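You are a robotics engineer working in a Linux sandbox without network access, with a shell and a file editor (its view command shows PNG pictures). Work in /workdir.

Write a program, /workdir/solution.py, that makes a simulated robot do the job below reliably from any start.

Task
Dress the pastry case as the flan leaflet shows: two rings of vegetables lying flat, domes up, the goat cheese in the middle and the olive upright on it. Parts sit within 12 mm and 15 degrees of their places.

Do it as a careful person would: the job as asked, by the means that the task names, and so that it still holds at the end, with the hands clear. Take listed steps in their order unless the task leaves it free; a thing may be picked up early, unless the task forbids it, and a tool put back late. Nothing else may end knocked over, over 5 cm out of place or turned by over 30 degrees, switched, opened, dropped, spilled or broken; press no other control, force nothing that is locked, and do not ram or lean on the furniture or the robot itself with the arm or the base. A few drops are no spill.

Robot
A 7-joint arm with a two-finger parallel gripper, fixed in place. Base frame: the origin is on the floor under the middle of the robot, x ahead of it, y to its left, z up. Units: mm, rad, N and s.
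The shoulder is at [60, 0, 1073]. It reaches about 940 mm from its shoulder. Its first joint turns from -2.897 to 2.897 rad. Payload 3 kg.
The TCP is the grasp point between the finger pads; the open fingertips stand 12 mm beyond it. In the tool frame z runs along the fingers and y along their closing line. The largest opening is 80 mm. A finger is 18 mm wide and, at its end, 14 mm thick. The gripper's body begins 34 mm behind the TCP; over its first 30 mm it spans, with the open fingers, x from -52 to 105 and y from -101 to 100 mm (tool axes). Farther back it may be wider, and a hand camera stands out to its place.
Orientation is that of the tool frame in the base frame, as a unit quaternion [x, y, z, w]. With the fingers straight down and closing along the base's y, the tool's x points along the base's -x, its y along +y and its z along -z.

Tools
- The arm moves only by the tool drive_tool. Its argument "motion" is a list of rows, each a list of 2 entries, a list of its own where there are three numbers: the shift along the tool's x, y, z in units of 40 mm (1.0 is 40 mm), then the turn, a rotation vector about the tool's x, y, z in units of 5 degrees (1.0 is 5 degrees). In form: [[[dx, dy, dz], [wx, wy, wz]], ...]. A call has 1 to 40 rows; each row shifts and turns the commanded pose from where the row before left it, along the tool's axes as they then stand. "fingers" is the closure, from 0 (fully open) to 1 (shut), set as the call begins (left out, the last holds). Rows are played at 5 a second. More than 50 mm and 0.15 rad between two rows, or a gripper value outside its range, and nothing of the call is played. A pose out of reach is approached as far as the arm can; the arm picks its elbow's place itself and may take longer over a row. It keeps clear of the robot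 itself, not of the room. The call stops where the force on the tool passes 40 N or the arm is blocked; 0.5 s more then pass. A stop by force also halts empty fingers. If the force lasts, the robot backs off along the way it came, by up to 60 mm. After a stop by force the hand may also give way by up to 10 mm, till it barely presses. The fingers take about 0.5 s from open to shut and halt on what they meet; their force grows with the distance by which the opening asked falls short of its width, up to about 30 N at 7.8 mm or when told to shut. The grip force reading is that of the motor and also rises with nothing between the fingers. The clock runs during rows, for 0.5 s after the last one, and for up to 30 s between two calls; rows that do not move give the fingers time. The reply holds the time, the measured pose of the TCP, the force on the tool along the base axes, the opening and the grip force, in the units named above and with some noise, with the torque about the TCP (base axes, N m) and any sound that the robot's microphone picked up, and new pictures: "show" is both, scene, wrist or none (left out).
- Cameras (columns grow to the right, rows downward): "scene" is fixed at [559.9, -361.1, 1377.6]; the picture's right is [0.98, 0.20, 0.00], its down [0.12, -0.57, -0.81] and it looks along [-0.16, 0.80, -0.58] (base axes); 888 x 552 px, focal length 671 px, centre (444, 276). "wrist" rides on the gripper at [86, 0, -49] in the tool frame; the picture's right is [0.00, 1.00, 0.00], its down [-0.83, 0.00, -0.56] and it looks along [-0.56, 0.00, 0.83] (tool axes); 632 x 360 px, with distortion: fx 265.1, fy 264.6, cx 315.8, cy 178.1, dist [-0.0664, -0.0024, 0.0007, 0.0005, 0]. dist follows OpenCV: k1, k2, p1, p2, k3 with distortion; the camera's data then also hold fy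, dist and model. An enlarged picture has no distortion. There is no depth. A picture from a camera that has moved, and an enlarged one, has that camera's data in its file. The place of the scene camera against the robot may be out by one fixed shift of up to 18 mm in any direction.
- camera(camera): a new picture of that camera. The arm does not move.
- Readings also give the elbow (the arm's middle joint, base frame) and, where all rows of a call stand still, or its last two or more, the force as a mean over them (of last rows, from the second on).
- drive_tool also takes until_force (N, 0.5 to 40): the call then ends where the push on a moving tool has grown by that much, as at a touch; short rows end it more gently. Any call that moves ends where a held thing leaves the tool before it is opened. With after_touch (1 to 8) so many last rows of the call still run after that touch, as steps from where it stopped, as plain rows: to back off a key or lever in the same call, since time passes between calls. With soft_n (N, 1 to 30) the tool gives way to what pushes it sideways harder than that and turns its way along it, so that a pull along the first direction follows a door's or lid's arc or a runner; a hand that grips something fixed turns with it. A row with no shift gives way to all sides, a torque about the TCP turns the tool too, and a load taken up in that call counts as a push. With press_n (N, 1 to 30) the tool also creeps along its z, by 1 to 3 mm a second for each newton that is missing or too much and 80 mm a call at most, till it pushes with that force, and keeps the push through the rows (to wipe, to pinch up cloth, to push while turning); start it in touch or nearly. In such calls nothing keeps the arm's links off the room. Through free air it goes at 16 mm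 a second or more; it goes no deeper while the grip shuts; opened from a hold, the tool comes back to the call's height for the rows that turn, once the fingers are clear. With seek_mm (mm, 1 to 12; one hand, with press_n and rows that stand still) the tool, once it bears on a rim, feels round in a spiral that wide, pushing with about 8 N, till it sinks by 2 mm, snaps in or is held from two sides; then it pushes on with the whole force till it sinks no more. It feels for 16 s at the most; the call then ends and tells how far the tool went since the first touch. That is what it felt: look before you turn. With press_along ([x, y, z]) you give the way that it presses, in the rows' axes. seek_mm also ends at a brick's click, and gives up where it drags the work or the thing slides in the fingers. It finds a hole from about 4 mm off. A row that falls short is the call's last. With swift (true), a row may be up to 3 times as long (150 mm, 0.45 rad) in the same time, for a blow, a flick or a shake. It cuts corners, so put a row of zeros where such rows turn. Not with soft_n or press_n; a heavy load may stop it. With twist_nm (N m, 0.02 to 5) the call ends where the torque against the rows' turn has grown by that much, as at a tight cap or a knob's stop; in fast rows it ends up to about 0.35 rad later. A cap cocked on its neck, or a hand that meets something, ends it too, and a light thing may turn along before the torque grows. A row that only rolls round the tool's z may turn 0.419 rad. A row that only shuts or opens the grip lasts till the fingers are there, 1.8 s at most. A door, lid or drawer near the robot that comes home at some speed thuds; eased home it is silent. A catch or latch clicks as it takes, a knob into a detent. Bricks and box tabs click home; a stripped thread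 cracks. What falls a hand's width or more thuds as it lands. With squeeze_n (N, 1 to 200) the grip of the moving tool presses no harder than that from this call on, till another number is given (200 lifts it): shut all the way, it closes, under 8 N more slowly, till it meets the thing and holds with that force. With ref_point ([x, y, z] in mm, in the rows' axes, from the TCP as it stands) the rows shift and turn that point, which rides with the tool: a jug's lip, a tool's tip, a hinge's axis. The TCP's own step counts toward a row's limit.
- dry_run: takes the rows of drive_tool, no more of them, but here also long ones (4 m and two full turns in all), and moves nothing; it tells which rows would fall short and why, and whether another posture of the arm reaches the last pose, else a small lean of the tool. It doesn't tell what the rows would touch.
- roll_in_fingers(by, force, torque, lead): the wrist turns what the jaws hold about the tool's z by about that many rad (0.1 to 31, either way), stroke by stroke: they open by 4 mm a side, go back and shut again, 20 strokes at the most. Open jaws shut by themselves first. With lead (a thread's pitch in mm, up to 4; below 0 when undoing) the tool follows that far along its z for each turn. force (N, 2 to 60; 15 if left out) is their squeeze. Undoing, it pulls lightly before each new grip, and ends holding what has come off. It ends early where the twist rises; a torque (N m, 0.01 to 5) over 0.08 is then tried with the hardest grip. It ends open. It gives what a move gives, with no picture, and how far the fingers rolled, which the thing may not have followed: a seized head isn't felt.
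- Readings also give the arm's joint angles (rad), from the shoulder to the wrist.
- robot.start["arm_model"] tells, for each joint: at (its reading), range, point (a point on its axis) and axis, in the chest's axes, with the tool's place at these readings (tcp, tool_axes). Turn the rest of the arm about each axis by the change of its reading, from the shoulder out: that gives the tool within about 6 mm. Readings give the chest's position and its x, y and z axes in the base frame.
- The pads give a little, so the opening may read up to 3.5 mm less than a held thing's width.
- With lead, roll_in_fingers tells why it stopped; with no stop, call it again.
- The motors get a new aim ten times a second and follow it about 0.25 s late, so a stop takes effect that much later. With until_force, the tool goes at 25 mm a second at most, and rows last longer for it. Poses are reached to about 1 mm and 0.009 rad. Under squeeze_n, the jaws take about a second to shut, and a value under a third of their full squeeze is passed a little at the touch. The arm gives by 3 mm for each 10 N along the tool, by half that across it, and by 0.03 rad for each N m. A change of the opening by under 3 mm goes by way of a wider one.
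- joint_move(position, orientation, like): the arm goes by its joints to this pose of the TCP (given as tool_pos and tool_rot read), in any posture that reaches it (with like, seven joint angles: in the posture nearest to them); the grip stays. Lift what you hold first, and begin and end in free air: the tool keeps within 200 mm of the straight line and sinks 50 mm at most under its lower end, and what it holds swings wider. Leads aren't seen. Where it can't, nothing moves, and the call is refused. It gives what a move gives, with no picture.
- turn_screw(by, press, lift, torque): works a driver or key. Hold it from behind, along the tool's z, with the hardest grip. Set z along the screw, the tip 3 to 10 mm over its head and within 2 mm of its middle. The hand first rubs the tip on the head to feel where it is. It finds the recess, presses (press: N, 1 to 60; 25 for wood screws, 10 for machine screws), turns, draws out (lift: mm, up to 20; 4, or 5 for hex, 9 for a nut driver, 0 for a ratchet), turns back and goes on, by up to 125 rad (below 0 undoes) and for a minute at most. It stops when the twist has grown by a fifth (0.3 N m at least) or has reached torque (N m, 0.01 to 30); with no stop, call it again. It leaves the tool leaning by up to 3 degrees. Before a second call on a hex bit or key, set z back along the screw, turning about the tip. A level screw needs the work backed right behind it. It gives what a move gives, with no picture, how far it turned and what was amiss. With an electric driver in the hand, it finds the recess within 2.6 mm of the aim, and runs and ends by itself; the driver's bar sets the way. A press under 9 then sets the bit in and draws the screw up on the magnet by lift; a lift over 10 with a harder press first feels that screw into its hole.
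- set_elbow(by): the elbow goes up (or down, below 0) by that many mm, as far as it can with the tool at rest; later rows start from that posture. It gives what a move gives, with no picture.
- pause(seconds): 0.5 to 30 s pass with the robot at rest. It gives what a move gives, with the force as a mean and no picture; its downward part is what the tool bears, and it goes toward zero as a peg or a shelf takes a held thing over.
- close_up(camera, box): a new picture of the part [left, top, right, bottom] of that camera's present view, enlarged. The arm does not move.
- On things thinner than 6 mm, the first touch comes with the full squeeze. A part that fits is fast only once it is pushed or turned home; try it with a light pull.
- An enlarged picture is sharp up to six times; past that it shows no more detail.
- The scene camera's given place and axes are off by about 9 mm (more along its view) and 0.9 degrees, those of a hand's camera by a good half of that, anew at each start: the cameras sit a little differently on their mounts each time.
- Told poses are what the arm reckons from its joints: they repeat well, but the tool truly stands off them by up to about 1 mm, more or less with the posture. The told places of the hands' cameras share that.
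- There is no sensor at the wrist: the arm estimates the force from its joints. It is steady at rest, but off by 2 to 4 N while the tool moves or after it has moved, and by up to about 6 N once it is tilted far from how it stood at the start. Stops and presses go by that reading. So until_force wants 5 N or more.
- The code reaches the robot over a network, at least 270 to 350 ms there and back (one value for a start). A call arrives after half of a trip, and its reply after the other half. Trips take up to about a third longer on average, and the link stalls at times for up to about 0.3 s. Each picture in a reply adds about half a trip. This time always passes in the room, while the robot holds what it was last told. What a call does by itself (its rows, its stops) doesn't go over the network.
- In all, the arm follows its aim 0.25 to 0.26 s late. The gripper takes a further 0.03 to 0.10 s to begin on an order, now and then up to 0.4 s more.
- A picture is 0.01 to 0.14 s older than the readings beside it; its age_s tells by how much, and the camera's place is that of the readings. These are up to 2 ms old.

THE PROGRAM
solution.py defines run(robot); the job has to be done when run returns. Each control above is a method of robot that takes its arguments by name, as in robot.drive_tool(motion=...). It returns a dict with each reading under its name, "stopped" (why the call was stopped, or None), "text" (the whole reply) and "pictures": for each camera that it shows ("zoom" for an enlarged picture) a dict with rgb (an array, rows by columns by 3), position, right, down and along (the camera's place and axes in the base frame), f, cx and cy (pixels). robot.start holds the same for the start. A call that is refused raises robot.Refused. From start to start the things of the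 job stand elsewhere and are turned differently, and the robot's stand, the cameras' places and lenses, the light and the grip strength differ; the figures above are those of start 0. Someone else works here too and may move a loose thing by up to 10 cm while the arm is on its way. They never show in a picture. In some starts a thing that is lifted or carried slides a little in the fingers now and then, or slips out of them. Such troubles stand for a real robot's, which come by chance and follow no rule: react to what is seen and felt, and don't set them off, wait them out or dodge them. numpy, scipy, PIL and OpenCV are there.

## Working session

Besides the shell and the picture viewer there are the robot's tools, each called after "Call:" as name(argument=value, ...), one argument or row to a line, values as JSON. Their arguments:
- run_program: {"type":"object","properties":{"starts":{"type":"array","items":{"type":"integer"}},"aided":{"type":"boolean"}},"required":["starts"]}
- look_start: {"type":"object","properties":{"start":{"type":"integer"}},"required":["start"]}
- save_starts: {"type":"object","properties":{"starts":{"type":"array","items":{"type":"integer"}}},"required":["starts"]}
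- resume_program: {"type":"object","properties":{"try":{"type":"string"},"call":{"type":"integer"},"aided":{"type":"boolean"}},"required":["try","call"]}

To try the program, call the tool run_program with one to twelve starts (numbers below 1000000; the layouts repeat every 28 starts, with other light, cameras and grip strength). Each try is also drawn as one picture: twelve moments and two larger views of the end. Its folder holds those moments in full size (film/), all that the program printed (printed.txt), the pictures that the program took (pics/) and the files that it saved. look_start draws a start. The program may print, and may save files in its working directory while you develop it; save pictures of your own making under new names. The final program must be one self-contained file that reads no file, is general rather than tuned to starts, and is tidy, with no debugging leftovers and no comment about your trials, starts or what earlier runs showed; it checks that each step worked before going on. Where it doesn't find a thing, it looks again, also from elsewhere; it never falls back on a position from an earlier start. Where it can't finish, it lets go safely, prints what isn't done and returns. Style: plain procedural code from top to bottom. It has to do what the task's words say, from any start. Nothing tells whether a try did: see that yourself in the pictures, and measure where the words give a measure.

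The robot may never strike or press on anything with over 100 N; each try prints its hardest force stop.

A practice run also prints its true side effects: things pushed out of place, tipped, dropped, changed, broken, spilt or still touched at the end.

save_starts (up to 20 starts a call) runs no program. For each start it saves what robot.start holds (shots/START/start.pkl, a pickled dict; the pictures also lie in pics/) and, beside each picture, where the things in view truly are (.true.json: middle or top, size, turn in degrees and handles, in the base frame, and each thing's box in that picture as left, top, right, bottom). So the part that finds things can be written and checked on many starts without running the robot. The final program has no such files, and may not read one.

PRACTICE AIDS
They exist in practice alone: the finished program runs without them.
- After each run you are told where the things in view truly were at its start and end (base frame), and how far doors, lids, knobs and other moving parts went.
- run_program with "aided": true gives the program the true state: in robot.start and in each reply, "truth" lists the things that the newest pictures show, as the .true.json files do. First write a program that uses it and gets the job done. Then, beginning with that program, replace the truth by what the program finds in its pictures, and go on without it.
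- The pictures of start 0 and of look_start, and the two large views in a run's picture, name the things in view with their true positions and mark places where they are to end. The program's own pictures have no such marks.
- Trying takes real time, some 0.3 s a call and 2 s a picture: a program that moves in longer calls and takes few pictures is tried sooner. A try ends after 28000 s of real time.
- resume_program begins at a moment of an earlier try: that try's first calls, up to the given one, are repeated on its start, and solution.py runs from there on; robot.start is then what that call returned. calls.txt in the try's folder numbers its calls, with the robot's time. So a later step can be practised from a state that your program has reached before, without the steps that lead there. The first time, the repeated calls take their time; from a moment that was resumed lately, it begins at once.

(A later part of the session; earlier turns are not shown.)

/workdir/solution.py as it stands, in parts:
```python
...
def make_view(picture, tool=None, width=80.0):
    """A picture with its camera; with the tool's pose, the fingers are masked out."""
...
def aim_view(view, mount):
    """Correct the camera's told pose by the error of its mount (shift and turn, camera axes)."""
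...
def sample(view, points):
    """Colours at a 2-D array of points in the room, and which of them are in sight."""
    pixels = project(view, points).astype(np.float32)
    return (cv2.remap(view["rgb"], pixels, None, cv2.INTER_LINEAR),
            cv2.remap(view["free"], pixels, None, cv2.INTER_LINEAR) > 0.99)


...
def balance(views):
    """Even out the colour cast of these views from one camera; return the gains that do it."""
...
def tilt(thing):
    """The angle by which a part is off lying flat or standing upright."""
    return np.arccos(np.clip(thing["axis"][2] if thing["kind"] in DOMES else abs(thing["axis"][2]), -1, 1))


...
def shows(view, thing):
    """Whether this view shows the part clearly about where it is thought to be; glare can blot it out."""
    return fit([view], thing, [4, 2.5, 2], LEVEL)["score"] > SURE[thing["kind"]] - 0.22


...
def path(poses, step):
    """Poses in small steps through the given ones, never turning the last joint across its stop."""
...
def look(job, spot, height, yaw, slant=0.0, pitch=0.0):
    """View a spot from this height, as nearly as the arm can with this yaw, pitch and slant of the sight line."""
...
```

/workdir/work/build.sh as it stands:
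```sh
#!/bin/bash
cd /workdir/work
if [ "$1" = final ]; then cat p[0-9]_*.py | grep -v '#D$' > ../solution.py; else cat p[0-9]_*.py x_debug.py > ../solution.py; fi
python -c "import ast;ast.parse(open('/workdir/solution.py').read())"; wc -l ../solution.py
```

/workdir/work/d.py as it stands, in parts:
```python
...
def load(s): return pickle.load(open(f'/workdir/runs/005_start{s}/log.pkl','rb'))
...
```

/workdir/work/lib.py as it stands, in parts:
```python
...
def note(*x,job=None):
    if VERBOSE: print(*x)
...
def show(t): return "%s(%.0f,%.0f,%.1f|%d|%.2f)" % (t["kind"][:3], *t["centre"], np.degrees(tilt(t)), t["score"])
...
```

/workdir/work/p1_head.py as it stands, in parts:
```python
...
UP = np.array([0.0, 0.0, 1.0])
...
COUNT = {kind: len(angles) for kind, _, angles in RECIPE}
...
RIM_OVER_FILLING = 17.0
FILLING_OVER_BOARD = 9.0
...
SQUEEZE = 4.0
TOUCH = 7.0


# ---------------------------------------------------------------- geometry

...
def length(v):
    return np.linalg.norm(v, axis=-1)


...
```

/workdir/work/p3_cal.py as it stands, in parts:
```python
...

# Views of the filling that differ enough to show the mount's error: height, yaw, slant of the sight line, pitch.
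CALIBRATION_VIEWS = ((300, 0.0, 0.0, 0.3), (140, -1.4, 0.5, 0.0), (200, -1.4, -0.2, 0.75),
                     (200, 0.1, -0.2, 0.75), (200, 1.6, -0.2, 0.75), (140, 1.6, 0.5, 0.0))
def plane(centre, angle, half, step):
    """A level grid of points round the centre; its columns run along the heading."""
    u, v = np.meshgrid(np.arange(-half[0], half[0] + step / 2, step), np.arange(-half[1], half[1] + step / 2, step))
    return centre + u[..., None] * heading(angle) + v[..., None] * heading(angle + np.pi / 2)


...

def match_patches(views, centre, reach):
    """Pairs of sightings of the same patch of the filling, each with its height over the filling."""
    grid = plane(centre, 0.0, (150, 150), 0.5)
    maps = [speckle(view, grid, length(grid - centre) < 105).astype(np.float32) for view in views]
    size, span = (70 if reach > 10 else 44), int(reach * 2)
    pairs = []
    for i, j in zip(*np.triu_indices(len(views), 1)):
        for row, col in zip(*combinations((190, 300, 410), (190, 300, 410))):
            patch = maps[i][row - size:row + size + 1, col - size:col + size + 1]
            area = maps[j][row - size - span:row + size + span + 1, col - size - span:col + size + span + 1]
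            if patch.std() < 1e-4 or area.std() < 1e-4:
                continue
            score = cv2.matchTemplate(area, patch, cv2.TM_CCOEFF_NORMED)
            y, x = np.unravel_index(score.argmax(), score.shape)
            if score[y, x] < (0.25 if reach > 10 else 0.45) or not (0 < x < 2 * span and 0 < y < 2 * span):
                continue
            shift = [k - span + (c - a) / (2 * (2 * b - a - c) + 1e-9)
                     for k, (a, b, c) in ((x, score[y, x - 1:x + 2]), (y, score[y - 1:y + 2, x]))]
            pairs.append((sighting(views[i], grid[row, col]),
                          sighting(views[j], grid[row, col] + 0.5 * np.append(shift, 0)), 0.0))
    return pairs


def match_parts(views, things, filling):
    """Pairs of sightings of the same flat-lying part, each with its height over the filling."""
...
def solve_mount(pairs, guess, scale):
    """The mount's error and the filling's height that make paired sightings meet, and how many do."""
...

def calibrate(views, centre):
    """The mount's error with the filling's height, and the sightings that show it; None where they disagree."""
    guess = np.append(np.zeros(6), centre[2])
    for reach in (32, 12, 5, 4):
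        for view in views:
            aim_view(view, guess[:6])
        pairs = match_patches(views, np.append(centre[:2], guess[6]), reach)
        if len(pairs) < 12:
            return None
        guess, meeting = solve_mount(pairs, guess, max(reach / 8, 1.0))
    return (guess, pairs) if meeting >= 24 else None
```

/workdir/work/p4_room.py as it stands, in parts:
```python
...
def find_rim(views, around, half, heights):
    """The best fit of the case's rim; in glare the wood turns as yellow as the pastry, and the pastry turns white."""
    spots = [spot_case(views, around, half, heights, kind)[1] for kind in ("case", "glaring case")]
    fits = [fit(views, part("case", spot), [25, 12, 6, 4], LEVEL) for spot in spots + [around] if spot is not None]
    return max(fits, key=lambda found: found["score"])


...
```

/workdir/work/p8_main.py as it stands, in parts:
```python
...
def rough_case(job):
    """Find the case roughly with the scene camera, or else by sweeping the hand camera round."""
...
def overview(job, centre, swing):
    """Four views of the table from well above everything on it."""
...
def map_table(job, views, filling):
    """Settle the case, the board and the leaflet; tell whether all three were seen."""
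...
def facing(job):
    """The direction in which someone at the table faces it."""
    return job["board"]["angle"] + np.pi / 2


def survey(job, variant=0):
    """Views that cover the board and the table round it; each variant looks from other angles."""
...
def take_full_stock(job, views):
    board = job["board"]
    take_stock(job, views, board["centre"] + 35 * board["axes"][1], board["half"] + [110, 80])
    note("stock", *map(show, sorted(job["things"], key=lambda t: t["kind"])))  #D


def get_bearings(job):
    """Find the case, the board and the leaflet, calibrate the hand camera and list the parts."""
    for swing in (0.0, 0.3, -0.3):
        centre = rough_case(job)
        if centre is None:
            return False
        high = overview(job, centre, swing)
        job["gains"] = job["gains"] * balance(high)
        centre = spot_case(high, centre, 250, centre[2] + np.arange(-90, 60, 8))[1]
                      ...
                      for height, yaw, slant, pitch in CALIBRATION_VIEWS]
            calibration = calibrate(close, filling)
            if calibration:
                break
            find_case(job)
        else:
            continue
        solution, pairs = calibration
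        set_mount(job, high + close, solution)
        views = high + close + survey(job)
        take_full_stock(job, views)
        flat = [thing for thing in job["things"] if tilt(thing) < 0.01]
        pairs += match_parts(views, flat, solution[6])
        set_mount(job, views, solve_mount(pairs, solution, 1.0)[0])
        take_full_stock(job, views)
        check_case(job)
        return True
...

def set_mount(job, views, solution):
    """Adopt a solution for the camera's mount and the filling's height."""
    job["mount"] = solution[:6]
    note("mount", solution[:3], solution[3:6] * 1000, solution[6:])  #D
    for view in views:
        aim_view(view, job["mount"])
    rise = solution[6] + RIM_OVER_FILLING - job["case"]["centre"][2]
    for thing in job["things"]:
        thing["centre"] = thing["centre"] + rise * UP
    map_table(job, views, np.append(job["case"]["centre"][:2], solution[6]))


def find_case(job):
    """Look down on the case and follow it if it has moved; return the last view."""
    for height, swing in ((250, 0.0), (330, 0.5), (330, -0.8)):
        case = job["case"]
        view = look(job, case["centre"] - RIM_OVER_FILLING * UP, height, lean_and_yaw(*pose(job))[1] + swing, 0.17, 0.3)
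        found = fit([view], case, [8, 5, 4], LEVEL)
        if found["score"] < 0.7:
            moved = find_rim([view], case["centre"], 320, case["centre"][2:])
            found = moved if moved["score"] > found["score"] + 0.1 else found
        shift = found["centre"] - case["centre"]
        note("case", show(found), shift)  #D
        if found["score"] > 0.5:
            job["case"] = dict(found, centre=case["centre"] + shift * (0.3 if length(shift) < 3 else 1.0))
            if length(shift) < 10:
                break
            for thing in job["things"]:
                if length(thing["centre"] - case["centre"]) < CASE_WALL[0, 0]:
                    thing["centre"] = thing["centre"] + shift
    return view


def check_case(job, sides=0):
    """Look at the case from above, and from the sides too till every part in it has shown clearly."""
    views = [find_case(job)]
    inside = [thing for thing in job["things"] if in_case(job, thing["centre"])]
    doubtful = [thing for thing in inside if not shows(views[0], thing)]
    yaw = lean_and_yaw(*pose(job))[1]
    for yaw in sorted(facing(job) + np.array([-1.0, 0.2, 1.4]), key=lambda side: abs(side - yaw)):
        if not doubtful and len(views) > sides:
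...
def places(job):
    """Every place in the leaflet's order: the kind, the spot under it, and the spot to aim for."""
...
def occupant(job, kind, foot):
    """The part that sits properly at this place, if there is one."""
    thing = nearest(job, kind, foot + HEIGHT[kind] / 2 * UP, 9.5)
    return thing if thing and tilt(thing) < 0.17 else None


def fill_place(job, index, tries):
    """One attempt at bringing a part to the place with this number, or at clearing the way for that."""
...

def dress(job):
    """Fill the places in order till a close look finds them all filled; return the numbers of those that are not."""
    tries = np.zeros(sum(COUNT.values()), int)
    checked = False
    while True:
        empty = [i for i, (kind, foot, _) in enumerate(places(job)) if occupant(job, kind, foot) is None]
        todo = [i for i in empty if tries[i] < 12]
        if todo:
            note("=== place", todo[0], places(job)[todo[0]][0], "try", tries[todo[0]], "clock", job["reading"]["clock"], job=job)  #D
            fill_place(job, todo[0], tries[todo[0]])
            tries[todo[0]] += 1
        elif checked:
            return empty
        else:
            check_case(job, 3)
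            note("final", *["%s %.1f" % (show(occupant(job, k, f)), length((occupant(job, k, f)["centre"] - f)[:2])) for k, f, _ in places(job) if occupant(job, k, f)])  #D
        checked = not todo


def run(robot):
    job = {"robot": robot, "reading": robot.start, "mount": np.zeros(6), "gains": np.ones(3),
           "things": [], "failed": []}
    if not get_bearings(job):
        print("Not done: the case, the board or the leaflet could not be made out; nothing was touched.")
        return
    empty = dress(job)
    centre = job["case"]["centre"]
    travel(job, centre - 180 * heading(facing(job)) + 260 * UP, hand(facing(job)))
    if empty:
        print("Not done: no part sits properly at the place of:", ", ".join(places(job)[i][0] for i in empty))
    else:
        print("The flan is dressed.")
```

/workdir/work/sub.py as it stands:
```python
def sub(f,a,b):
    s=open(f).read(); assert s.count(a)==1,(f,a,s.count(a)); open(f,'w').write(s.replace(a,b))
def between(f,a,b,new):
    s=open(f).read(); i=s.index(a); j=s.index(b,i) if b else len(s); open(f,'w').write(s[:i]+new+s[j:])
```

Call:
save_starts(
  starts=[280,281,282,283,284,285,286,287,288,289,290,291,292,293,308,309,310,311,312,313],
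)

```text
shots/280: start.pkl, pics/000_scene.true.json, pics/000_wrist.true.json
shots/281: start.pkl, pics/000_scene.true.json, pics/000_wrist.true.json
shots/282: start.pkl, pics/000_scene.true.json, pics/000_wrist.true.json
shots/283: start.pkl, pics/000_scene.true.json, pics/000_wrist.true.json
shots/284: start.pkl, pics/000_scene.true.json, pics/000_wrist.true.json
shots/285: start.pkl, pics/000_scene.true.json, pics/000_wrist.true.json
shots/286: start.pkl, pics/000_scene.true.json, pics/000_wrist.true.json
shots/287: start.pkl, pics/000_scene.true.json, pics/000_wrist.true.json
shots/288: start.pkl, pics/000_scene.true.json, pics/000_wrist.true.json
shots/289: start.pkl, pics/000_scene.true.json, pics/000_wrist.true.json
shots/290: start.pkl, pics/000_scene.true.json, pics/000_wrist.true.json
shots/291: start.pkl, pics/000_scene.true.json, pics/000_wrist.true.json
shots/292: start.pkl, pics/000_scene.true.json, pics/000_wrist.true.json
shots/293: start.pkl, pics/000_scene.true.json, pics/000_wrist.true.json
shots/308: start.pkl, pics/000_scene.true.json, pics/000_wrist.true.json
shots/309: start.pkl, pics/000_scene.true.json, pics/000_wrist.true.json
shots/310: start.pkl, pics/000_scene.true.json, pics/000_wrist.true.json
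shots/311: start.pkl, pics/000_scene.true.json, pics/000_wrist.true.json
shots/312: start.pkl, pics/000_scene.true.json, pics/000_wrist.true.json
shots/313: start.pkl, pics/000_scene.true.json, pics/000_wrist.true.json
```

```bash
cd /workdir/work && python - <<'E'
from sub import *
sub('p3_cal.py','''def match_patches(views, centre, reach):
    """Pairs of sightings of the same patch of the filling, each with its height over the filling."""
''','''def match_patches(views, centre, over, reach):
    """Pairs of sightings of the same patch of a level surface, each with that surface's height over the filling."""
''')
sub('p3_cal.py','''0.5 * np.append(shift, 0)), 0.0))''','''0.5 * np.append(shift, 0)), over))''')
between('p3_cal.py','def calibrate(views, centre):',None,'''def calibrate(views, spot, over):
    """From views of a spot this far over the filling: solve_mount's solution and its sightings, or None."""
    guess = np.append(np.zeros(6), spot[2] - over)
    for reach in (32, 12, 5, 4):
        for view in views:
            aim_view(view, guess[:6])
        pairs = match_patches(views, np.append(spot[:2], guess[6] + over), over, reach)
        if len(pairs) < 12:
            return None
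        guess, meeting = solve_mount(pairs, guess, max(reach / 8, 1.0))
        note("calibrate", reach, len(pairs), meeting, guess[:3], guess[6:])  #D
    return (guess, pairs) if meeting >= 55 else None
''')
sub('p3_cal.py','# Views of the filling that differ','# Views of one spot that differ')
between('p8_main.py','def get_bearings(job):','def find_case(job):','''def set_mount(job, views, solution):
    """Adopt a solution for the camera's mount and the filling's height; tell whether the table still shows."""
    job["mount"] = solution[:6]
    note("mount", solution[:3], solution[3:6] * 1000, solution[6:])  #D
    for view in views:
        aim_view(view, job["mount"])
    rise = solution[6] + RIM_OVER_FILLING - job["case"]["centre"][2]
    for thing in job["things"]:
        thing["centre"] = thing["centre"] + rise * UP
    return map_table(job, views, np.append(job["case"]["centre"][:2], solution[6]))


def study_mount(job):
    """Calibrate on the filling's speckle or, where glare blots that out, on the board's grain; None if both fail."""
    board = job["board"]
    end = np.copysign(270.0, (board["centre"] - job["case"]["centre"]) @ board["axes"][0]) * board["axes"][0]
    for spot, over in ((job["case"]["centre"] - RIM_OVER_FILLING * UP, 0.0),
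                       (board["centre"] + end, -FILLING_OVER_BOARD), (board["centre"] - end, -FILLING_OVER_BOARD)):
        views = [look(job, spot, height, facing(job) + yaw, slant, pitch)
                 for height, yaw, slant, pitch in CALIBRATION_VIEWS]
        calibration = calibrate(views, spot, over)
        if calibration:
            return views, *calibration
        find_case(job)
    return None


def get_bearings(job):
    """Find the case, the board and the leaflet, calibrate the hand camera and list the parts."""
    for swing in (0.0, 0.3, -0.3):
        centre = rough_case(job)
        if centre is None:
            return False
        high = overview(job, centre, swing)
        job["gains"] = job["gains"] * balance(high)
        rim = find_rim(high, centre, 250, centre[2] + np.arange(-90, 60, 8))
        study = map_table(job, high, rim["centre"] - (RIM_OVER_FILLING + 3) * UP) and study_mount(job)
        if not study:
            continue
        close, solution, pairs = study
        if not set_mount(job, close + high, solution):
            continue
        views = high + close + survey(job)
        take_full_stock(job, views)
        pairs += match_parts(views, [thing for thing in job["things"] if tilt(thing) < 0.01], solution[6])
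        set_mount(job, views, solve_mount(pairs, solution, 1.0)[0])
        take_full_stock(job, views)
        check_case(job)
        if job["case"]["score"] > 0.4:
            return True
    return False


''')
sub('p8_main.py','set_mount(job, close + high, solution)','set_mount(job, high + close, solution)')
between('p8_main.py','def dress(job):','def run(robot):','''def dress(job):
    """Fill the places in order till a close look finds them all filled; return the numbers of those that are not."""
    tries = np.zeros(sum(COUNT.values()), int)
    checked = False
    while True:
        empty = [i for i, (kind, foot, _) in enumerate(places(job)) if occupant(job, kind, foot) is None]
        going_on = empty and tries[empty[0]] < TRIES_PER_PLACE and tries.sum() < TRIES_IN_ALL
        if going_on:
            note("=== place", empty[0], places(job)[empty[0]][0], "try", tries[empty[0]], "clock", job["reading"]["clock"], job=job)  #D
            fill_place(job, empty[0], tries[empty[0]])
            tries[empty[0]] += 1
        elif checked:
            return empty
        else:
            check_case(job, 3)
            note("final", *["%s %.1f" % (show(occupant(job, k, f)), length((occupant(job, k, f)["centre"] - f)[:2])) for k, f, _ in places(job) if occupant(job, k, f)])  #D
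        checked = not going_on


''')
sub('p1_head.py','''TOUCH = 7.0
''','''TOUCH = 7.0
TRIES_PER_PLACE = 12
TRIES_IN_ALL = 46
''')
E
./build.sh final; awk 'length>120' ../solution.py; ./build.sh
cat > e74.py <<'E'
from lib import *
import os
rows=[]
for d in sorted(glob.glob('/workdir/shots/*')):
    s=int(os.path.basename(d)); st=pickle.load(open(d+'/start.pkl','rb')); o=[]
    for c in ('wrist','scene'):
        p=st['pictures'][c]; v=make_view(p)
        g=plane(np.array([430,430,762.]),-np.pi/4,(420,260),8.0); rgb,seen=sample(v,g)
        a=rgb[seen]; w=a[(a[:,0]>1.35*a[:,2])&(a[:,0]>1.08*a[:,1])&(a[:,0]<1.8*a[:,1])]
        m=np.percentile(w,60,axis=0) if len(w)>150 else np.full(3,np.nan)
        lap=np.median(abs(cv2.Laplacian(p['rgb'][...,1].astype(np.float32),-1)))
        o+=[m[1],np.log(m[0]/m[1]),np.log(m[2]/m[1]),lap,len(w)]
    rows.append([s]+o)
A=np.array(rows); print(len(A),np.isnan(A[:,1]).sum())
for k,name in ((1,'wrist G'),(2,'wrist red'),(3,'wrist blue'),(4,'wrist grain'),(6,'scene G'),(7,'scene red'),(8,'scene blue')):
    B=A[~np.isnan(A[:,k])]; B=B[np.argsort(B[:,k])]
    print(name,'%.2f'%np.median(B[:,k]),'low',[(int(r[0]),round(r[k],2)) for r in B[:5].tolist()],'high',[(int(r[0]),round(r[k],2)) for r in B[-7:].tolist()])
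E
python e74.py
```

```text
1552 ../solution.py
1597 ../solution.py
114 0
wrist G 157.98 low [(8, 113.25), (285, 120.3), (233, 123.53), (4, 127.14), (227, 127.58)] high [(202, 191.33), (37, 192.57), (252, 193.32), (6, 193.71), (0, 195.98), (229, 204.4), (310, 207.45)]
wrist red 0.25 low [(196, 0.17), (198, 0.18), (94, 0.18), (209, 0.19), (95, 0.2)] high [(91, 0.29), (204, 0.3), (253, 0.3), (225, 0.32), (8, 0.32), (200, 0.33), (4, 0.33)]
wrist blue -0.37 low [(38, -0.47), (261, -0.44), (201, -0.44), (282, -0.44), (262, -0.44)] high [(95, -0.3), (310, -0.3), (37, -0.3), (36, -0.29), (196, -0.29), (230, -0.26), (209, -0.24)]
wrist grain 3.00 low [(0, 2.0), (197, 2.0), (196, 2.0), (13, 2.0), (199, 2.0)] high [(87, 5.0), (28, 6.0), (40, 6.0), (312, 6.0), (31, 6.0), (64, 6.0), (93, 6.0)]
scene G 147.19 low [(95, 105.96), (198, 115.3), (12, 118.93), (255, 120.17), (293, 122.18)] high [(29, 178.12), (312, 179.72), (290, 179.87), (40, 182.0), (209, 183.85), (69, 186.09), (60, 195.53)]
scene red 0.26 low [(287, 0.18), (56, 0.2), (61, 0.2), (10, 0.2), (196, 0.21)] high [(31, 0.31), (257, 0.31), (284, 0.31), (261, 0.31), (58, 0.32), (234, 0.33), (199, 0.34)]
scene blue -0.39 low [(201, -0.47), (58, -0.45), (261, -0.45), (253, -0.45), (38, -0.45)] high [(10, -0.33), (95, -0.33), (36, -0.32), (37, -0.32), (63, -0.31), (230, -0.3), (209, -0.29)]
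```

Call:
run_program(
  starts=[170,229,310,285,233,209,230,200,261,312,93,198],
)

```text
start 170: the program ran to its end; ended at 2470 s after 968 calls; force stops 0; side effects: none; picture: runs/026_start170/film.png
truly, at the start (base frame, mm): pastry case middle [509.0, 382.0, 775.0], turned -45.0 degrees; tomato half middle [291.0, 448.0, 772.0], turned 141.0 degrees; courgette round middle [224.0, 503.0, 770.0], turned 93.0 degrees; aubergine round middle [766.0, 407.0, 758.0], turned 143.0 degrees; tomato half middle [555.0, 612.0, 760.0], turned -17.0 degrees; courgette round middle [239.0, 401.0, 765.0], turned 67.0 degrees; aubergine round middle [608.0, 180.0, 770.0], turned 123.0 degrees; tomato half middle [399.0, 559.0, 772.0], turned 86.0 degrees; courgette round middle [335.0, 615.0, 770.0], turned -22.0 degrees; aubergine round middle [827.0, 122.0, 770.0], turned 33.0 degrees; tomato half middle [449.0, 605.0, 772.0], turned -38.0 degrees; courgette round middle [384.0, 656.0, 770.0], turned 136.0 degrees; aubergine round middle [689.0, 472.0, 758.0], turned -131.0 degrees; onion round middle [684.0, 54.0, 770.0], turned -19.0 degrees; mushroom cap middle [290.0, 352.0, 766.0], turned -41.0 degrees; onion round middle [568.0, 73.0, 765.0], turned -141.0 degrees
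truly, at the end (base frame, mm): pastry case middle [509.0, 382.0, 775.0], turned -45.0 degrees; tomato half middle [442.0, 315.0, 781.0], turned 90.0 degrees; courgette round middle [417.0, 407.0, 779.0], turned 89.0 degrees; aubergine round middle [597.0, 406.0, 779.0], turned 8.0 degrees; tomato half middle [577.0, 314.0, 781.0], turned 43.0 degrees; courgette round middle [600.0, 359.0, 779.0], turned 28.0 degrees; aubergine round middle [531.0, 294.0, 779.0], turned -114.0 degrees; tomato half middle [442.0, 449.0, 781.0], turned 132.0 degrees; courgette round middle [486.0, 289.0, 779.0], turned 56.0 degrees; aubergine round middle [424.0, 357.0, 779.0], turned 116.0 degrees; tomato half middle [579.0, 450.0, 781.0], turned -83.0 degrees; courgette round middle [532.0, 473.0, 779.0], turned -146.0 degrees; aubergine round middle [483.0, 469.0, 779.0], turned 151.0 degrees; onion round middle [522.0, 333.0, 779.0], turned 43.0 degrees; mushroom cap middle [496.0, 431.0, 780.0], turned 21.0 degrees; onion round middle [461.0, 396.0, 779.0], turned 174.0 degrees
The flan is dressed.

start 229: the program ran to its end; ended at 912 s after 440 calls; force stops 0; side effects: none; picture: runs/026_start229/film.png
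truly, at the start (base frame, mm): pastry case middle [403.0, 417.0, 775.0], turned -45.0 degrees; tomato half middle [185.0, 484.0, 772.0], turned 141.0 degrees; aubergine round middle [582.0, 265.0, 770.0], turned 34.0 degrees; tomato half middle [237.0, 533.0, 772.0], turned 39.0 degrees; aubergine round middle [639.0, 387.0, 770.0], turned -111.0 degrees; tomato half middle [282.0, 583.0, 772.0], turned 155.0 degrees; courgette round middle [342.0, 652.0, 770.0], turned 80.0 degrees; aubergine round middle [735.0, 202.0, 770.0], turned -46.0 degrees; tomato half middle [494.0, 589.0, 766.0], turned -48.0 degrees; courgette round middle [424.0, 669.0, 758.0], turned 151.0 degrees; aubergine round middle [562.0, 518.0, 764.0], turned 7.0 degrees; onion round middle [542.0, 103.0, 770.0], turned 174.0 degrees; mushroom cap middle [201.0, 370.0, 766.0], turned -20.0 degrees; onion round middle [686.0, 161.0, 770.0], turned 56.0 degrees; mushroom cap middle [125.0, 445.0, 766.0], turned 127.0 degrees; onion round middle [723.0, 272.0, 770.0], turned 63.0 degrees
truly, at the end (base frame, mm): pastry case middle [403.0, 417.0, 775.0], turned -45.0 degrees; tomato half middle [336.0, 350.0, 781.0], turned 95.0 degrees; courgette round middle [381.0, 325.0, 779.0], turned 80.0 degrees; aubergine round middle [317.0, 393.0, 779.0], turned 4.0 degrees; tomato half middle [337.0, 485.0, 781.0], turned 84.0 degrees; courgette round middle [311.0, 442.0, 779.0], turned -9.0 degrees; aubergine round middle [379.0, 504.0, 779.0], turned 148.0 degrees; tomato half middle [471.0, 486.0, 781.0], turned 110.0 degrees; courgette round middle [426.0, 510.0, 779.0], turned 158.0 degrees; aubergine round middle [424.0, 329.0, 779.0], turned -81.0 degrees; tomato half middle [472.0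, 349.0, 781.0], turned 20.0 degrees; courgette round middle [496.0, 395.0, 779.0], turned 93.0 degrees; aubergine round middle [490.0, 443.0, 779.0], turned 24.0 degrees; onion round middle [353.0, 431.0, 779.0], turned 139.0 degrees; mushroom cap middle [452.0, 404.0, 780.0], turned -69.0 degrees; onion round middle [416.0, 369.0, 779.0], turned 126.0 degrees
The flan is dressed.

start 310: the program ran to its end; ended at 916 s after 428 calls; force stops 0; side effects: none; picture: runs/026_start310/film.png
truly, at the start (base frame, mm): pastry case middle [509.0, 382.0, 775.0], turned -45.0 degrees; tomato half middle [291.0, 448.0, 772.0], turned 141.0 degrees; courgette round middle [223.0, 503.0, 770.0], turned 93.0 degrees; aubergine round middle [766.0, 407.0, 758.0], turned 143.0 degrees; tomato half middle [555.0, 612.0, 760.0], turned -17.0 degrees; courgette round middle [239.0, 401.0, 765.0], turned 67.0 degrees; aubergine round middle [608.0, 180.0, 770.0], turned 123.0 degrees; tomato half middle [399.0, 559.0, 772.0], turned 86.0 degrees; courgette round middle [335.0, 615.0, 770.0], turned -22.0 degrees; aubergine round middle [827.0, 122.0, 770.0], turned 33.0 degrees; tomato half middle [449.0, 605.0, 772.0], turned -38.0 degrees; courgette round middle [384.0, 656.0, 770.0], turned 136.0 degrees; aubergine round middle [689.0, 472.0, 758.0], turned -131.0 degrees; onion round middle [684.0, 54.0, 770.0], turned -19.0 degrees; mushroom cap middle [290.0, 352.0, 766.0], turned -41.0 degrees; onion round middle [568.0, 73.0, 765.0], turned -141.0 degrees
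truly, at the end (base frame, mm): pastry case middle [509.0, 382.0, 775.0], turned -45.0 degrees; tomato half middle [441.0, 314.0, 781.0], turned 95.0 degrees; courgette round middle [416.0, 405.0, 779.0], turned -9.0 degrees; aubergine round middle [485.0, 469.0, 779.0], turned -83.0 degrees; tomato half middle [578.0, 314.0, 781.0], turned 43.0 degrees; courgette round middle [603.0, 360.0, 779.0], turned -152.0 degrees; aubergine round middle [421.0, 361.0, 779.0], turned -166.0 degrees; tomato half middle [441.0, 450.0, 781.0], turned 138.0 degrees; courgette round middle [487.0, 290.0, 779.0], turned 56.0 degrees; aubergine round middle [536.0, 295.0, 779.0], turned 116.0 degrees; tomato half middle [577.0, 450.0, 781.0], turned -87.0 degrees; courgette round middle [533.0, 475.0, 779.0], turned 64.0 degrees; aubergine round middle [598.0, 404.0, 779.0], turned 82.0 degrees; onion round middle [523.0, 332.0, 779.0], turned 24.0 degrees; mushroom cap middle [496.0, 432.0, 780.0], turned 34.0 degrees; onion round middle [460.0, 395.0, 779.0], turned -162.0 degrees
The flan is dressed.

start 285: the program ran to its end; ended at 892 s after 444 calls; force stops 0; side effects: none; picture: runs/026_start285/film.png
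truly, at the start (base frame, mm): pastry case middle [403.0, 417.0, 775.0], turned -45.0 degrees; tomato half middle [185.0, 484.0, 772.0], turned 141.0 degrees; courgette round middle [117.0, 538.0, 770.0], turned 93.0 degrees; aubergine round middle [582.0, 265.0, 770.0], turned 34.0 degrees; tomato half middle [237.0, 533.0, 772.0], turned 39.0 degrees; courgette round middle [179.0, 597.0, 770.0], turned -82.0 degrees; aubergine round middle [639.0, 387.0, 770.0], turned -111.0 degrees; tomato half middle [282.0, 583.0, 772.0], turned 155.0 degrees; courgette round middle [342.0, 652.0, 770.0], turned 80.0 degrees; aubergine round middle [735.0, 202.0, 770.0], turned -46.0 degrees; tomato half middle [494.0, 589.0, 766.0], turned -48.0 degrees; courgette round middle [424.0, 669.0, 758.0], turned 151.0 degrees; aubergine round middle [562.0, 518.0, 764.0], turned 7.0 degrees; onion round middle [542.0, 103.0, 770.0], turned 174.0 degrees; mushroom cap middle [201.0, 370.0, 766.0], turned -20.0 degrees; onion round middle [686.0, 161.0, 770.0], turned 56.0 degrees
truly, at the end (base frame, mm): pastry case middle [403.0, 417.0, 775.0], turned -45.0 degrees; tomato half middle [336.0, 350.0, 781.0], turned 88.0 degrees; courgette round middle [381.0, 327.0, 779.0], turned 21.0 degrees; aubergine round middle [315.0, 395.0, 779.0], turned 96.0 degrees; tomato half middle [337.0, 485.0, 781.0], turned 89.0 degrees; courgette round middle [314.0, 440.0, 779.0], turned -4.0 degrees; aubergine round middle [379.0, 504.0, 779.0], turned 148.0 degrees; tomato half middle [472.0, 485.0, 781.0], turned 109.0 degrees; courgette round middle [427.0, 509.0, 779.0], turned 158.0 degrees; aubergine round middle [425.0, 328.0, 779.0], turned 31.0 degrees; tomato half middle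 [472.0, 350.0, 781.0], turned 18.0 degrees; courgette round middle [496.0, 394.0, 779.0], turned 93.0 degrees; aubergine round middle [492.0, 440.0, 779.0], turned 26.0 degrees; onion round middle [355.0, 431.0, 779.0], turned 56.0 degrees; mushroom cap middle [453.0, 400.0, 780.0], turned -76.0 degrees; onion round middle [417.0, 366.0, 779.0], turned 131.0 degrees
The flan is dressed.

start 233: the program ran to its end; ended at 1120 s after 516 calls; force stops 0; side effects: none; picture: runs/026_start233/film.png
truly, at the start (base frame, mm): pastry case middle [368.0, 382.0, 775.0], turned -45.0 degrees; tomato half middle [139.0, 424.0, 772.0], turned 33.0 degrees; courgette round middle [82.0, 503.0, 770.0], turned 93.0 degrees; aubergine round middle [532.0, 170.0, 770.0], turned -122.0 degrees; tomato half middle [213.0, 490.0, 772.0], turned 102.0 degrees; courgette round middle [143.0, 562.0, 770.0], turned -82.0 degrees; aubergine round middle [605.0, 212.0, 770.0], turned -101.0 degrees; tomato half middle [278.0, 547.0, 772.0], turned -77.0 degrees; courgette round middle [194.0, 615.0, 770.0], turned -22.0 degrees; aubergine round middle [599.0, 67.0, 770.0], turned -61.0 degrees; tomato half middle [308.0, 605.0, 772.0], turned -38.0 degrees; courgette round middle [344.0, 654.0, 766.0], turned -142.0 degrees; aubergine round middle [523.0, 485.0, 765.0], turned -61.0 degrees; onion round middle [677.0, 260.0, 770.0], turned 119.0 degrees; mushroom cap middle [32.0, 559.0, 771.0], turned -117.0 degrees; onion round middle [647.0, 151.0, 770.0], turned 146.0 degrees
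truly, at the end (base frame, mm): pastry case middle [368.0, 382.0, 775.0], turned -45.0 degrees; tomato half middle [300.0, 314.0, 781.0], turned -12.0 degrees; courgette round middle [346.0, 292.0, 779.0], turned 21.0 degrees; aubergine round middle [343.0, 469.0, 779.0], turned -137.0 degrees; tomato half middle [301.0, 450.0, 781.0], turned 124.0 degrees; courgette round middle [276.0, 407.0, 779.0], turned -30.0 degrees; aubergine round middle [279.0, 361.0, 779.0], turned -121.0 degrees; tomato half middle [438.0, 313.0, 781.0], turned -33.0 degrees; courgette round middle [393.0, 474.0, 779.0], turned 56.0 degrees; aubergine round middle [393.0, 296.0, 779.0], turned -129.0 degrees; tomato half middle [436.0, 452.0, 781.0], turned -75.0 degrees; courgette round middle [461.0, 360.0, 779.0], turned -180.0 degrees; aubergine round middle [454.0, 408.0, 779.0], turned -43.0 degrees; onion round middle [318.0, 396.0, 779.0], turned 1.0 degrees; mushroom cap middle [333.0, 346.0, 780.0], turned 156.0 degrees; onion round middle [381.0, 336.0, 779.0], turned -147.0 degrees
The flan is dressed.

start 209: the program ran to its end; ended at 886 s after 423 calls; force stops 0; side effects: none; picture: runs/026_start209/film.png
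truly, at the start (base frame, mm): pastry case middle [438.0, 453.0, 775.0], turned -45.0 degrees; tomato half middle [185.0, 479.0, 772.0], turned 52.0 degrees; courgette round middle [153.0, 574.0, 770.0], turned 93.0 degrees; aubergine round middle [747.0, 194.0, 770.0], turned -120.0 degrees; tomato half middle [230.0, 540.0, 772.0], turned 51.0 degrees; courgette round middle [377.0, 685.0, 770.0], turned 107.0 degrees; aubergine round middle [723.0, 441.0, 758.0], turned -139.0 degrees; tomato half middle [317.0, 618.0, 772.0], turned 155.0 degrees; courgette round middle [264.0, 685.0, 770.0], turned -22.0 degrees; aubergine round middle [630.0, 313.0, 770.0], turned 39.0 degrees; tomato half middle [508.0, 653.0, 760.0], turned -7.0 degrees; courgette round middle [313.0, 727.0, 770.0], turned 136.0 degrees; aubergine round middle [812.0, 311.0, 770.0], turned 143.0 degrees; onion round middle [624.0, 100.0, 770.0], turned 15.0 degrees; mushroom cap middle [103.0, 630.0, 771.0], turned -117.0 degrees; onion round middle [460.0, 183.0, 766.0], turned 49.0 degrees
truly, at the end (base frame, mm): pastry case middle [438.0, 453.0, 775.0], turned -45.0 degrees; tomato half middle [370.0, 384.0, 781.0], turned 7.0 degrees; courgette round middle [347.0, 474.0, 779.0], turned -4.0 degrees; aubergine round middle [351.0, 426.0, 779.0], turned 172.0 degrees; tomato half middle [369.0, 521.0, 781.0], turned 104.0 degrees; courgette round middle [529.0, 428.0, 779.0], turned 42.0 degrees; aubergine round middle [413.0, 541.0, 779.0], turned -32.0 degrees; tomato half middle [506.0, 520.0, 781.0], turned 105.0 degrees; courgette round middle [415.0, 360.0, 779.0], turned 49.0 degrees; aubergine round middle [526.0, 473.0, 779.0], turned 27.0 degrees; tomato half middle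 [505.0, 385.0, 781.0], turned 52.0 degrees; courgette round middle [460.0, 545.0, 779.0], turned -146.0 degrees; aubergine round middle [462.0, 365.0, 779.0], turned 15.0 degrees; onion round middle [451.0, 404.0, 779.0], turned 77.0 degrees; mushroom cap middle [400.0, 413.0, 780.0], turned 170.0 degrees; onion round middle [388.0, 466.0, 779.0], turned 34.0 degrees
The flan is dressed.

start 230: the program ran to its end; ended at 1157 s after 546 calls; force stops 0; side effects: none; picture: runs/026_start230/film.png
truly, at the start (base frame, mm): pastry case middle [509.0, 453.0, 775.0], turned -45.0 degrees; tomato half middle [232.0, 483.0, 769.0], turned -129.0 degrees; courgette round middle [223.0, 574.0, 770.0], turned 93.0 degrees; aubergine round middle [617.0, 280.0, 770.0], turned -114.0 degrees; tomato half middle [355.0, 552.0, 772.0], turned 163.0 degrees; courgette round middle [511.0, 732.0, 758.0], turned 118.0 degrees; aubergine round middle [433.0, 277.0, 766.0], turned -160.0 degrees; tomato half middle [410.0, 618.0, 772.0], turned -165.0 degrees; courgette round middle [335.0, 685.0, 770.0], turned -22.0 degrees; aubergine round middle [738.0, 496.0, 758.0], turned 2.0 degrees; tomato half middle [449.0, 676.0, 772.0], turned -38.0 degrees; courgette round middle [384.0, 727.0, 770.0], turned 136.0 degrees; aubergine round middle [669.0, 551.0, 765.0], turned 125.0 degrees; onion round middle [816.0, 398.0, 765.0], turned 134.0 degrees; mushroom cap middle [174.0, 630.0, 771.0], turned -117.0 degrees; onion round middle [734.0, 81.0, 770.0], turned -48.0 degrees
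truly, at the end (base frame, mm): pastry case middle [509.0, 453.0, 775.0], turned -45.0 degrees; tomato half middle [442.0, 383.0, 781.0], turned -126.0 degrees; courgette round middle [417.0, 474.0, 779.0], turned 171.0 degrees; aubergine round middle [531.0, 363.0, 779.0], turned -37.0 degrees; tomato half middle [578.0, 384.0, 781.0], turned 114.0 degrees; courgette round middle [603.0, 427.0, 779.0], turned 76.0 degrees; aubergine round middle [422.0, 430.0, 779.0], turned -152.0 degrees; tomato half middle [577.0, 519.0, 781.0], turned -135.0 degrees; courgette round middle [489.0, 357.0, 779.0], turned -94.0 degrees; aubergine round middle [485.0, 539.0, 779.0], turned 133.0 degrees; tomato half middle [442.0, 520.0, 781.0], turned 37.0 degrees; courgette round middle [535.0, 542.0, 779.0], turned 4.0 degrees; aubergine round middle [597.0, 477.0, 779.0], turned 80.0 degrees; onion round middle [548.0, 484.0, 779.0], turned 110.0 degrees; mushroom cap middle [471.0, 413.0, 780.0], turned -13.0 degrees; onion round middle [523.0, 402.0, 779.0], turned -56.0 degrees
The flan is dressed.

start 200: the program ran to its end; ended at 1039 s after 484 calls; force stops 0; side effects: none; picture: runs/026_start200/film.png
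truly, at the start (base frame, mm): pastry case middle [509.0, 382.0, 775.0], turned -45.0 degrees; tomato half middle [264.0, 409.0, 772.0], turned 40.0 degrees; courgette round middle [224.0, 503.0, 770.0], turned 93.0 degrees; aubergine round middle [849.0, 118.0, 770.0], turned -14.0 degrees; tomato half middle [324.0, 484.0, 772.0], turned 140.0 degrees; courgette round middle [513.0, 642.0, 758.0], turned -38.0 degrees; aubergine round middle [790.0, 158.0, 770.0], turned -157.0 degrees; tomato half middle [406.0, 543.0, 772.0], turned -71.0 degrees; courgette round middle [335.0, 615.0, 770.0], turned -22.0 degrees; aubergine round middle [742.0, 90.0, 770.0], turned -87.0 degrees; tomato half middle [449.0, 605.0, 772.0], turned -38.0 degrees; courgette round middle [384.0, 656.0, 770.0], turned 136.0 degrees; aubergine round middle [779.0, 277.0, 770.0], turned 57.0 degrees; onion round middle [481.0, 163.0, 766.0], turned -38.0 degrees; mushroom cap middle [174.0, 559.0, 771.0], turned -117.0 degrees; onion round middle [639.0, 199.0, 770.0], turned -122.0 degrees
truly, at the end (base frame, mm): pastry case middle [509.0, 382.0, 775.0], turned -45.0 degrees; tomato half middle [442.0, 315.0, 781.0], turned -6.0 degrees; courgette round middle [418.0, 404.0, 779.0], turned 171.0 degrees; aubergine round middle [530.0, 292.0, 779.0], turned 117.0 degrees; tomato half middle [442.0, 450.0, 781.0], turned -175.0 degrees; courgette round middle [601.0, 358.0, 779.0], turned -88.0 degrees; aubergine round middle [489.0, 470.0, 779.0], turned 126.0 degrees; tomato half middle [576.0, 313.0, 781.0], turned -6.0 degrees; courgette round middle [486.0, 290.0, 779.0], turned -49.0 degrees; aubergine round middle [421.0, 360.0, 779.0], turned -3.0 degrees; tomato half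 middle [578.0, 450.0, 781.0], turned -91.0 degrees; courgette round middle [533.0, 473.0, 779.0], turned -146.0 degrees; aubergine round middle [597.0, 406.0, 779.0], turned 34.0 degrees; onion round middle [460.0, 395.0, 779.0], turned -64.0 degrees; mushroom cap middle [473.0, 343.0, 780.0], turned -145.0 degrees; onion round middle [523.0, 331.0, 779.0], turned -57.0 degrees
The flan is dressed.

start 261: the program ran to its end; ended at 963 s after 466 calls; force stops 0; side effects: none; picture: runs/026_start261/film.png
truly, at the start (base frame, mm): pastry case middle [368.0, 382.0, 775.0], turned -45.0 degrees; tomato half middle [139.0, 424.0, 772.0], turned 33.0 degrees; courgette round middle [82.0, 503.0, 770.0], turned 93.0 degrees; aubergine round middle [532.0, 170.0, 770.0], turned -122.0 degrees; tomato half middle [213.0, 490.0, 772.0], turned 102.0 degrees; courgette round middle [143.0, 562.0, 770.0], turned -82.0 degrees; aubergine round middle [605.0, 212.0, 770.0], turned -101.0 degrees; tomato half middle [278.0, 547.0, 772.0], turned -77.0 degrees; courgette round middle [194.0, 615.0, 770.0], turned -22.0 degrees; aubergine round middle [599.0, 67.0, 770.0], turned -61.0 degrees; tomato half middle [308.0, 605.0, 772.0], turned -38.0 degrees; courgette round middle [344.0, 654.0, 766.0], turned -142.0 degrees; aubergine round middle [523.0, 485.0, 765.0], turned -61.0 degrees; onion round middle [677.0, 260.0, 770.0], turned 119.0 degrees; mushroom cap middle [32.0, 559.0, 771.0], turned -117.0 degrees; onion round middle [647.0, 151.0, 770.0], turned 146.0 degrees
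truly, at the end (base frame, mm): pastry case middle [368.0, 382.0, 775.0], turned -45.0 degrees; tomato half middle [301.0, 315.0, 781.0], turned -13.0 degrees; courgette round middle [345.0, 291.0, 779.0], turned 163.0 degrees; aubergine round middle [344.0, 469.0, 779.0], turned 162.0 degrees; tomato half middle [302.0, 452.0, 781.0], turned 125.0 degrees; courgette round middle [275.0, 408.0, 779.0], turned 171.0 degrees; aubergine round middle [280.0, 362.0, 779.0], turned -121.0 degrees; tomato half middle [437.0, 314.0, 781.0], turned -27.0 degrees; courgette round middle [391.0, 475.0, 779.0], turned 56.0 degrees; aubergine round middle [395.0, 295.0, 779.0], turned 49.0 degrees; tomato half middle [436.0, 451.0, 781.0], turned -83.0 degrees; courgette round middle [462.0, 361.0, 779.0], turned -180.0 degrees; aubergine round middle [455.0, 408.0, 779.0], turned 44.0 degrees; onion round middle [319.0, 397.0, 779.0], turned -156.0 degrees; mushroom cap middle [331.0, 345.0, 780.0], turned 171.0 degrees; onion round middle [382.0, 335.0, 779.0], turned 143.0 degrees
The flan is dressed.

start 312: the program ran to its end; ended at 948 s after 452 calls; force stops 0; side effects: none; picture: runs/026_start312/film.png
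truly, at the start (base frame, mm): pastry case middle [509.0, 382.0, 775.0], turned -45.0 degrees; tomato half middle [264.0, 409.0, 772.0], turned 40.0 degrees; courgette round middle [224.0, 503.0, 770.0], turned 93.0 degrees; aubergine round middle [849.0, 118.0, 770.0], turned -14.0 degrees; tomato half middle [324.0, 484.0, 772.0], turned 140.0 degrees; courgette round middle [513.0, 642.0, 758.0], turned -38.0 degrees; aubergine round middle [790.0, 158.0, 770.0], turned -157.0 degrees; tomato half middle [406.0, 543.0, 772.0], turned -71.0 degrees; courgette round middle [335.0, 615.0, 770.0], turned -22.0 degrees; aubergine round middle [742.0, 90.0, 770.0], turned -87.0 degrees; tomato half middle [449.0, 605.0, 772.0], turned -38.0 degrees; courgette round middle [384.0, 656.0, 770.0], turned 136.0 degrees; aubergine round middle [779.0, 277.0, 770.0], turned 57.0 degrees; onion round middle [481.0, 163.0, 766.0], turned -38.0 degrees; mushroom cap middle [174.0, 559.0, 771.0], turned -117.0 degrees; onion round middle [639.0, 199.0, 770.0], turned -122.0 degrees
truly, at the end (base frame, mm): pastry case middle [509.0, 382.0, 775.0], turned -45.0 degrees; tomato half middle [443.0, 315.0, 781.0], turned -6.0 degrees; courgette round middle [420.0, 405.0, 779.0], turned 171.0 degrees; aubergine round middle [535.0, 297.0, 779.0], turned -43.0 degrees; tomato half middle [443.0, 449.0, 781.0], turned -175.0 degrees; courgette round middle [603.0, 359.0, 779.0], turned -89.0 degrees; aubergine round middle [485.0, 469.0, 779.0], turned 132.0 degrees; tomato half middle [579.0, 315.0, 781.0], turned -10.0 degrees; courgette round middle [488.0, 289.0, 779.0], turned -35.0 degrees; aubergine round middle [424.0, 356.0, 779.0], turned -14.0 degrees; tomato half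 middle [579.0, 451.0, 781.0], turned -82.0 degrees; courgette round middle [533.0, 475.0, 779.0], turned -151.0 degrees; aubergine round middle [597.0, 406.0, 779.0], turned 34.0 degrees; onion round middle [459.0, 396.0, 779.0], turned -81.0 degrees; mushroom cap middle [474.0, 344.0, 780.0], turned -34.0 degrees; onion round middle [523.0, 333.0, 779.0], turned -47.0 degrees
The flan is dressed.

start 93: the program ran to its end; ended at 1089 s after 510 calls; force stops 0; side effects: none; picture: runs/026_start93/film.png
truly, at the start (base frame, mm): pastry case middle [368.0, 382.0, 775.0], turned -45.0 degrees; tomato half middle [139.0, 424.0, 772.0], turned 33.0 degrees; courgette round middle [82.0, 503.0, 770.0], turned 93.0 degrees; aubergine round middle [532.0, 170.0, 770.0], turned -122.0 degrees; tomato half middle [213.0, 490.0, 772.0], turned 102.0 degrees; courgette round middle [143.0, 562.0, 770.0], turned -82.0 degrees; aubergine round middle [605.0, 212.0, 770.0], turned -101.0 degrees; tomato half middle [278.0, 547.0, 772.0], turned -77.0 degrees; courgette round middle [194.0, 615.0, 770.0], turned -22.0 degrees; aubergine round middle [599.0, 67.0, 770.0], turned -61.0 degrees; tomato half middle [308.0, 605.0, 772.0], turned -38.0 degrees; courgette round middle [344.0, 654.0, 766.0], turned -142.0 degrees; aubergine round middle [523.0, 485.0, 765.0], turned -61.0 degrees; onion round middle [677.0, 260.0, 770.0], turned 119.0 degrees; mushroom cap middle [32.0, 559.0, 771.0], turned -117.0 degrees; onion round middle [647.0, 151.0, 770.0], turned 146.0 degrees
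truly, at the end (base frame, mm): pastry case middle [368.0, 382.0, 775.0], turned -45.0 degrees; tomato half middle [301.0, 314.0, 781.0], turned -12.0 degrees; courgette round middle [343.0, 290.0, 779.0], turned 167.0 degrees; aubergine round middle [343.0, 467.0, 779.0], turned 43.0 degrees; tomato half middle [299.0, 450.0, 781.0], turned 125.0 degrees; courgette round middle [279.0, 406.0, 779.0], turned 179.0 degrees; aubergine round middle [279.0, 358.0, 779.0], turned -1.0 degrees; tomato half middle [437.0, 314.0, 781.0], turned -32.0 degrees; courgette round middle [393.0, 471.0, 779.0], turned 56.0 degrees; aubergine round middle [390.0, 291.0, 779.0], turned 35.0 degrees; tomato half middle [437.0, 449.0, 781.0], turned -75.0 degrees; courgette round middle [462.0, 358.0, 779.0], turned -179.0 degrees; aubergine round middle [456.0, 405.0, 779.0], turned -137.0 degrees; onion round middle [319.0, 394.0, 779.0], turned 112.0 degrees; mushroom cap middle [334.0, 343.0, 780.0], turned 146.0 degrees; onion round middle [382.0, 331.0, 779.0], turned -150.0 degrees
The flan is dressed.

start 198: the program ran to its end; ended at 886 s after 422 calls; force stops 0; side effects: none; picture: runs/026_start198/film.png
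truly, at the start (base frame, mm): pastry case middle [509.0, 382.0, 775.0], turned -45.0 degrees; tomato half middle [291.0, 448.0, 772.0], turned 141.0 degrees; courgette round middle [224.0, 503.0, 770.0], turned 93.0 degrees; aubergine round middle [766.0, 407.0, 758.0], turned 143.0 degrees; tomato half middle [555.0, 612.0, 760.0], turned -17.0 degrees; courgette round middle [239.0, 401.0, 765.0], turned 67.0 degrees; aubergine round middle [608.0, 180.0, 770.0], turned 123.0 degrees; tomato half middle [399.0, 559.0, 772.0], turned 86.0 degrees; courgette round middle [335.0, 615.0, 770.0], turned -22.0 degrees; aubergine round middle [827.0, 122.0, 770.0], turned 33.0 degrees; tomato half middle [449.0, 605.0, 772.0], turned -38.0 degrees; courgette round middle [384.0, 656.0, 770.0], turned 136.0 degrees; aubergine round middle [689.0, 472.0, 758.0], turned -131.0 degrees; onion round middle [684.0, 54.0, 770.0], turned -19.0 degrees; mushroom cap middle [290.0, 352.0, 766.0], turned -41.0 degrees; onion round middle [568.0, 73.0, 765.0], turned -141.0 degrees
truly, at the end (base frame, mm): pastry case middle [509.0, 382.0, 775.0], turned -45.0 degrees; tomato half middle [443.0, 313.0, 781.0], turned 96.0 degrees; courgette round middle [418.0, 404.0, 779.0], turned -10.0 degrees; aubergine round middle [489.0, 470.0, 779.0], turned 93.0 degrees; tomato half middle [580.0, 315.0, 781.0], turned 40.0 degrees; courgette round middle [603.0, 359.0, 779.0], turned 29.0 degrees; aubergine round middle [422.0, 361.0, 779.0], turned 51.0 degrees; tomato half middle [442.0, 449.0, 781.0], turned 132.0 degrees; courgette round middle [487.0, 287.0, 779.0], turned 56.0 degrees; aubergine round middle [531.0, 293.0, 779.0], turned -70.0 degrees; tomato half middle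 [578.0, 450.0, 781.0], turned -83.0 degrees; courgette round middle [533.0, 472.0, 779.0], turned -146.0 degrees; aubergine round middle [598.0, 402.0, 779.0], turned -129.0 degrees; onion round middle [524.0, 331.0, 779.0], turned 43.0 degrees; mushroom cap middle [496.0, 429.0, 780.0], turned 21.0 degrees; onion round middle [461.0, 394.0, 779.0], turned 173.0 degrees
The flan is dressed.
```

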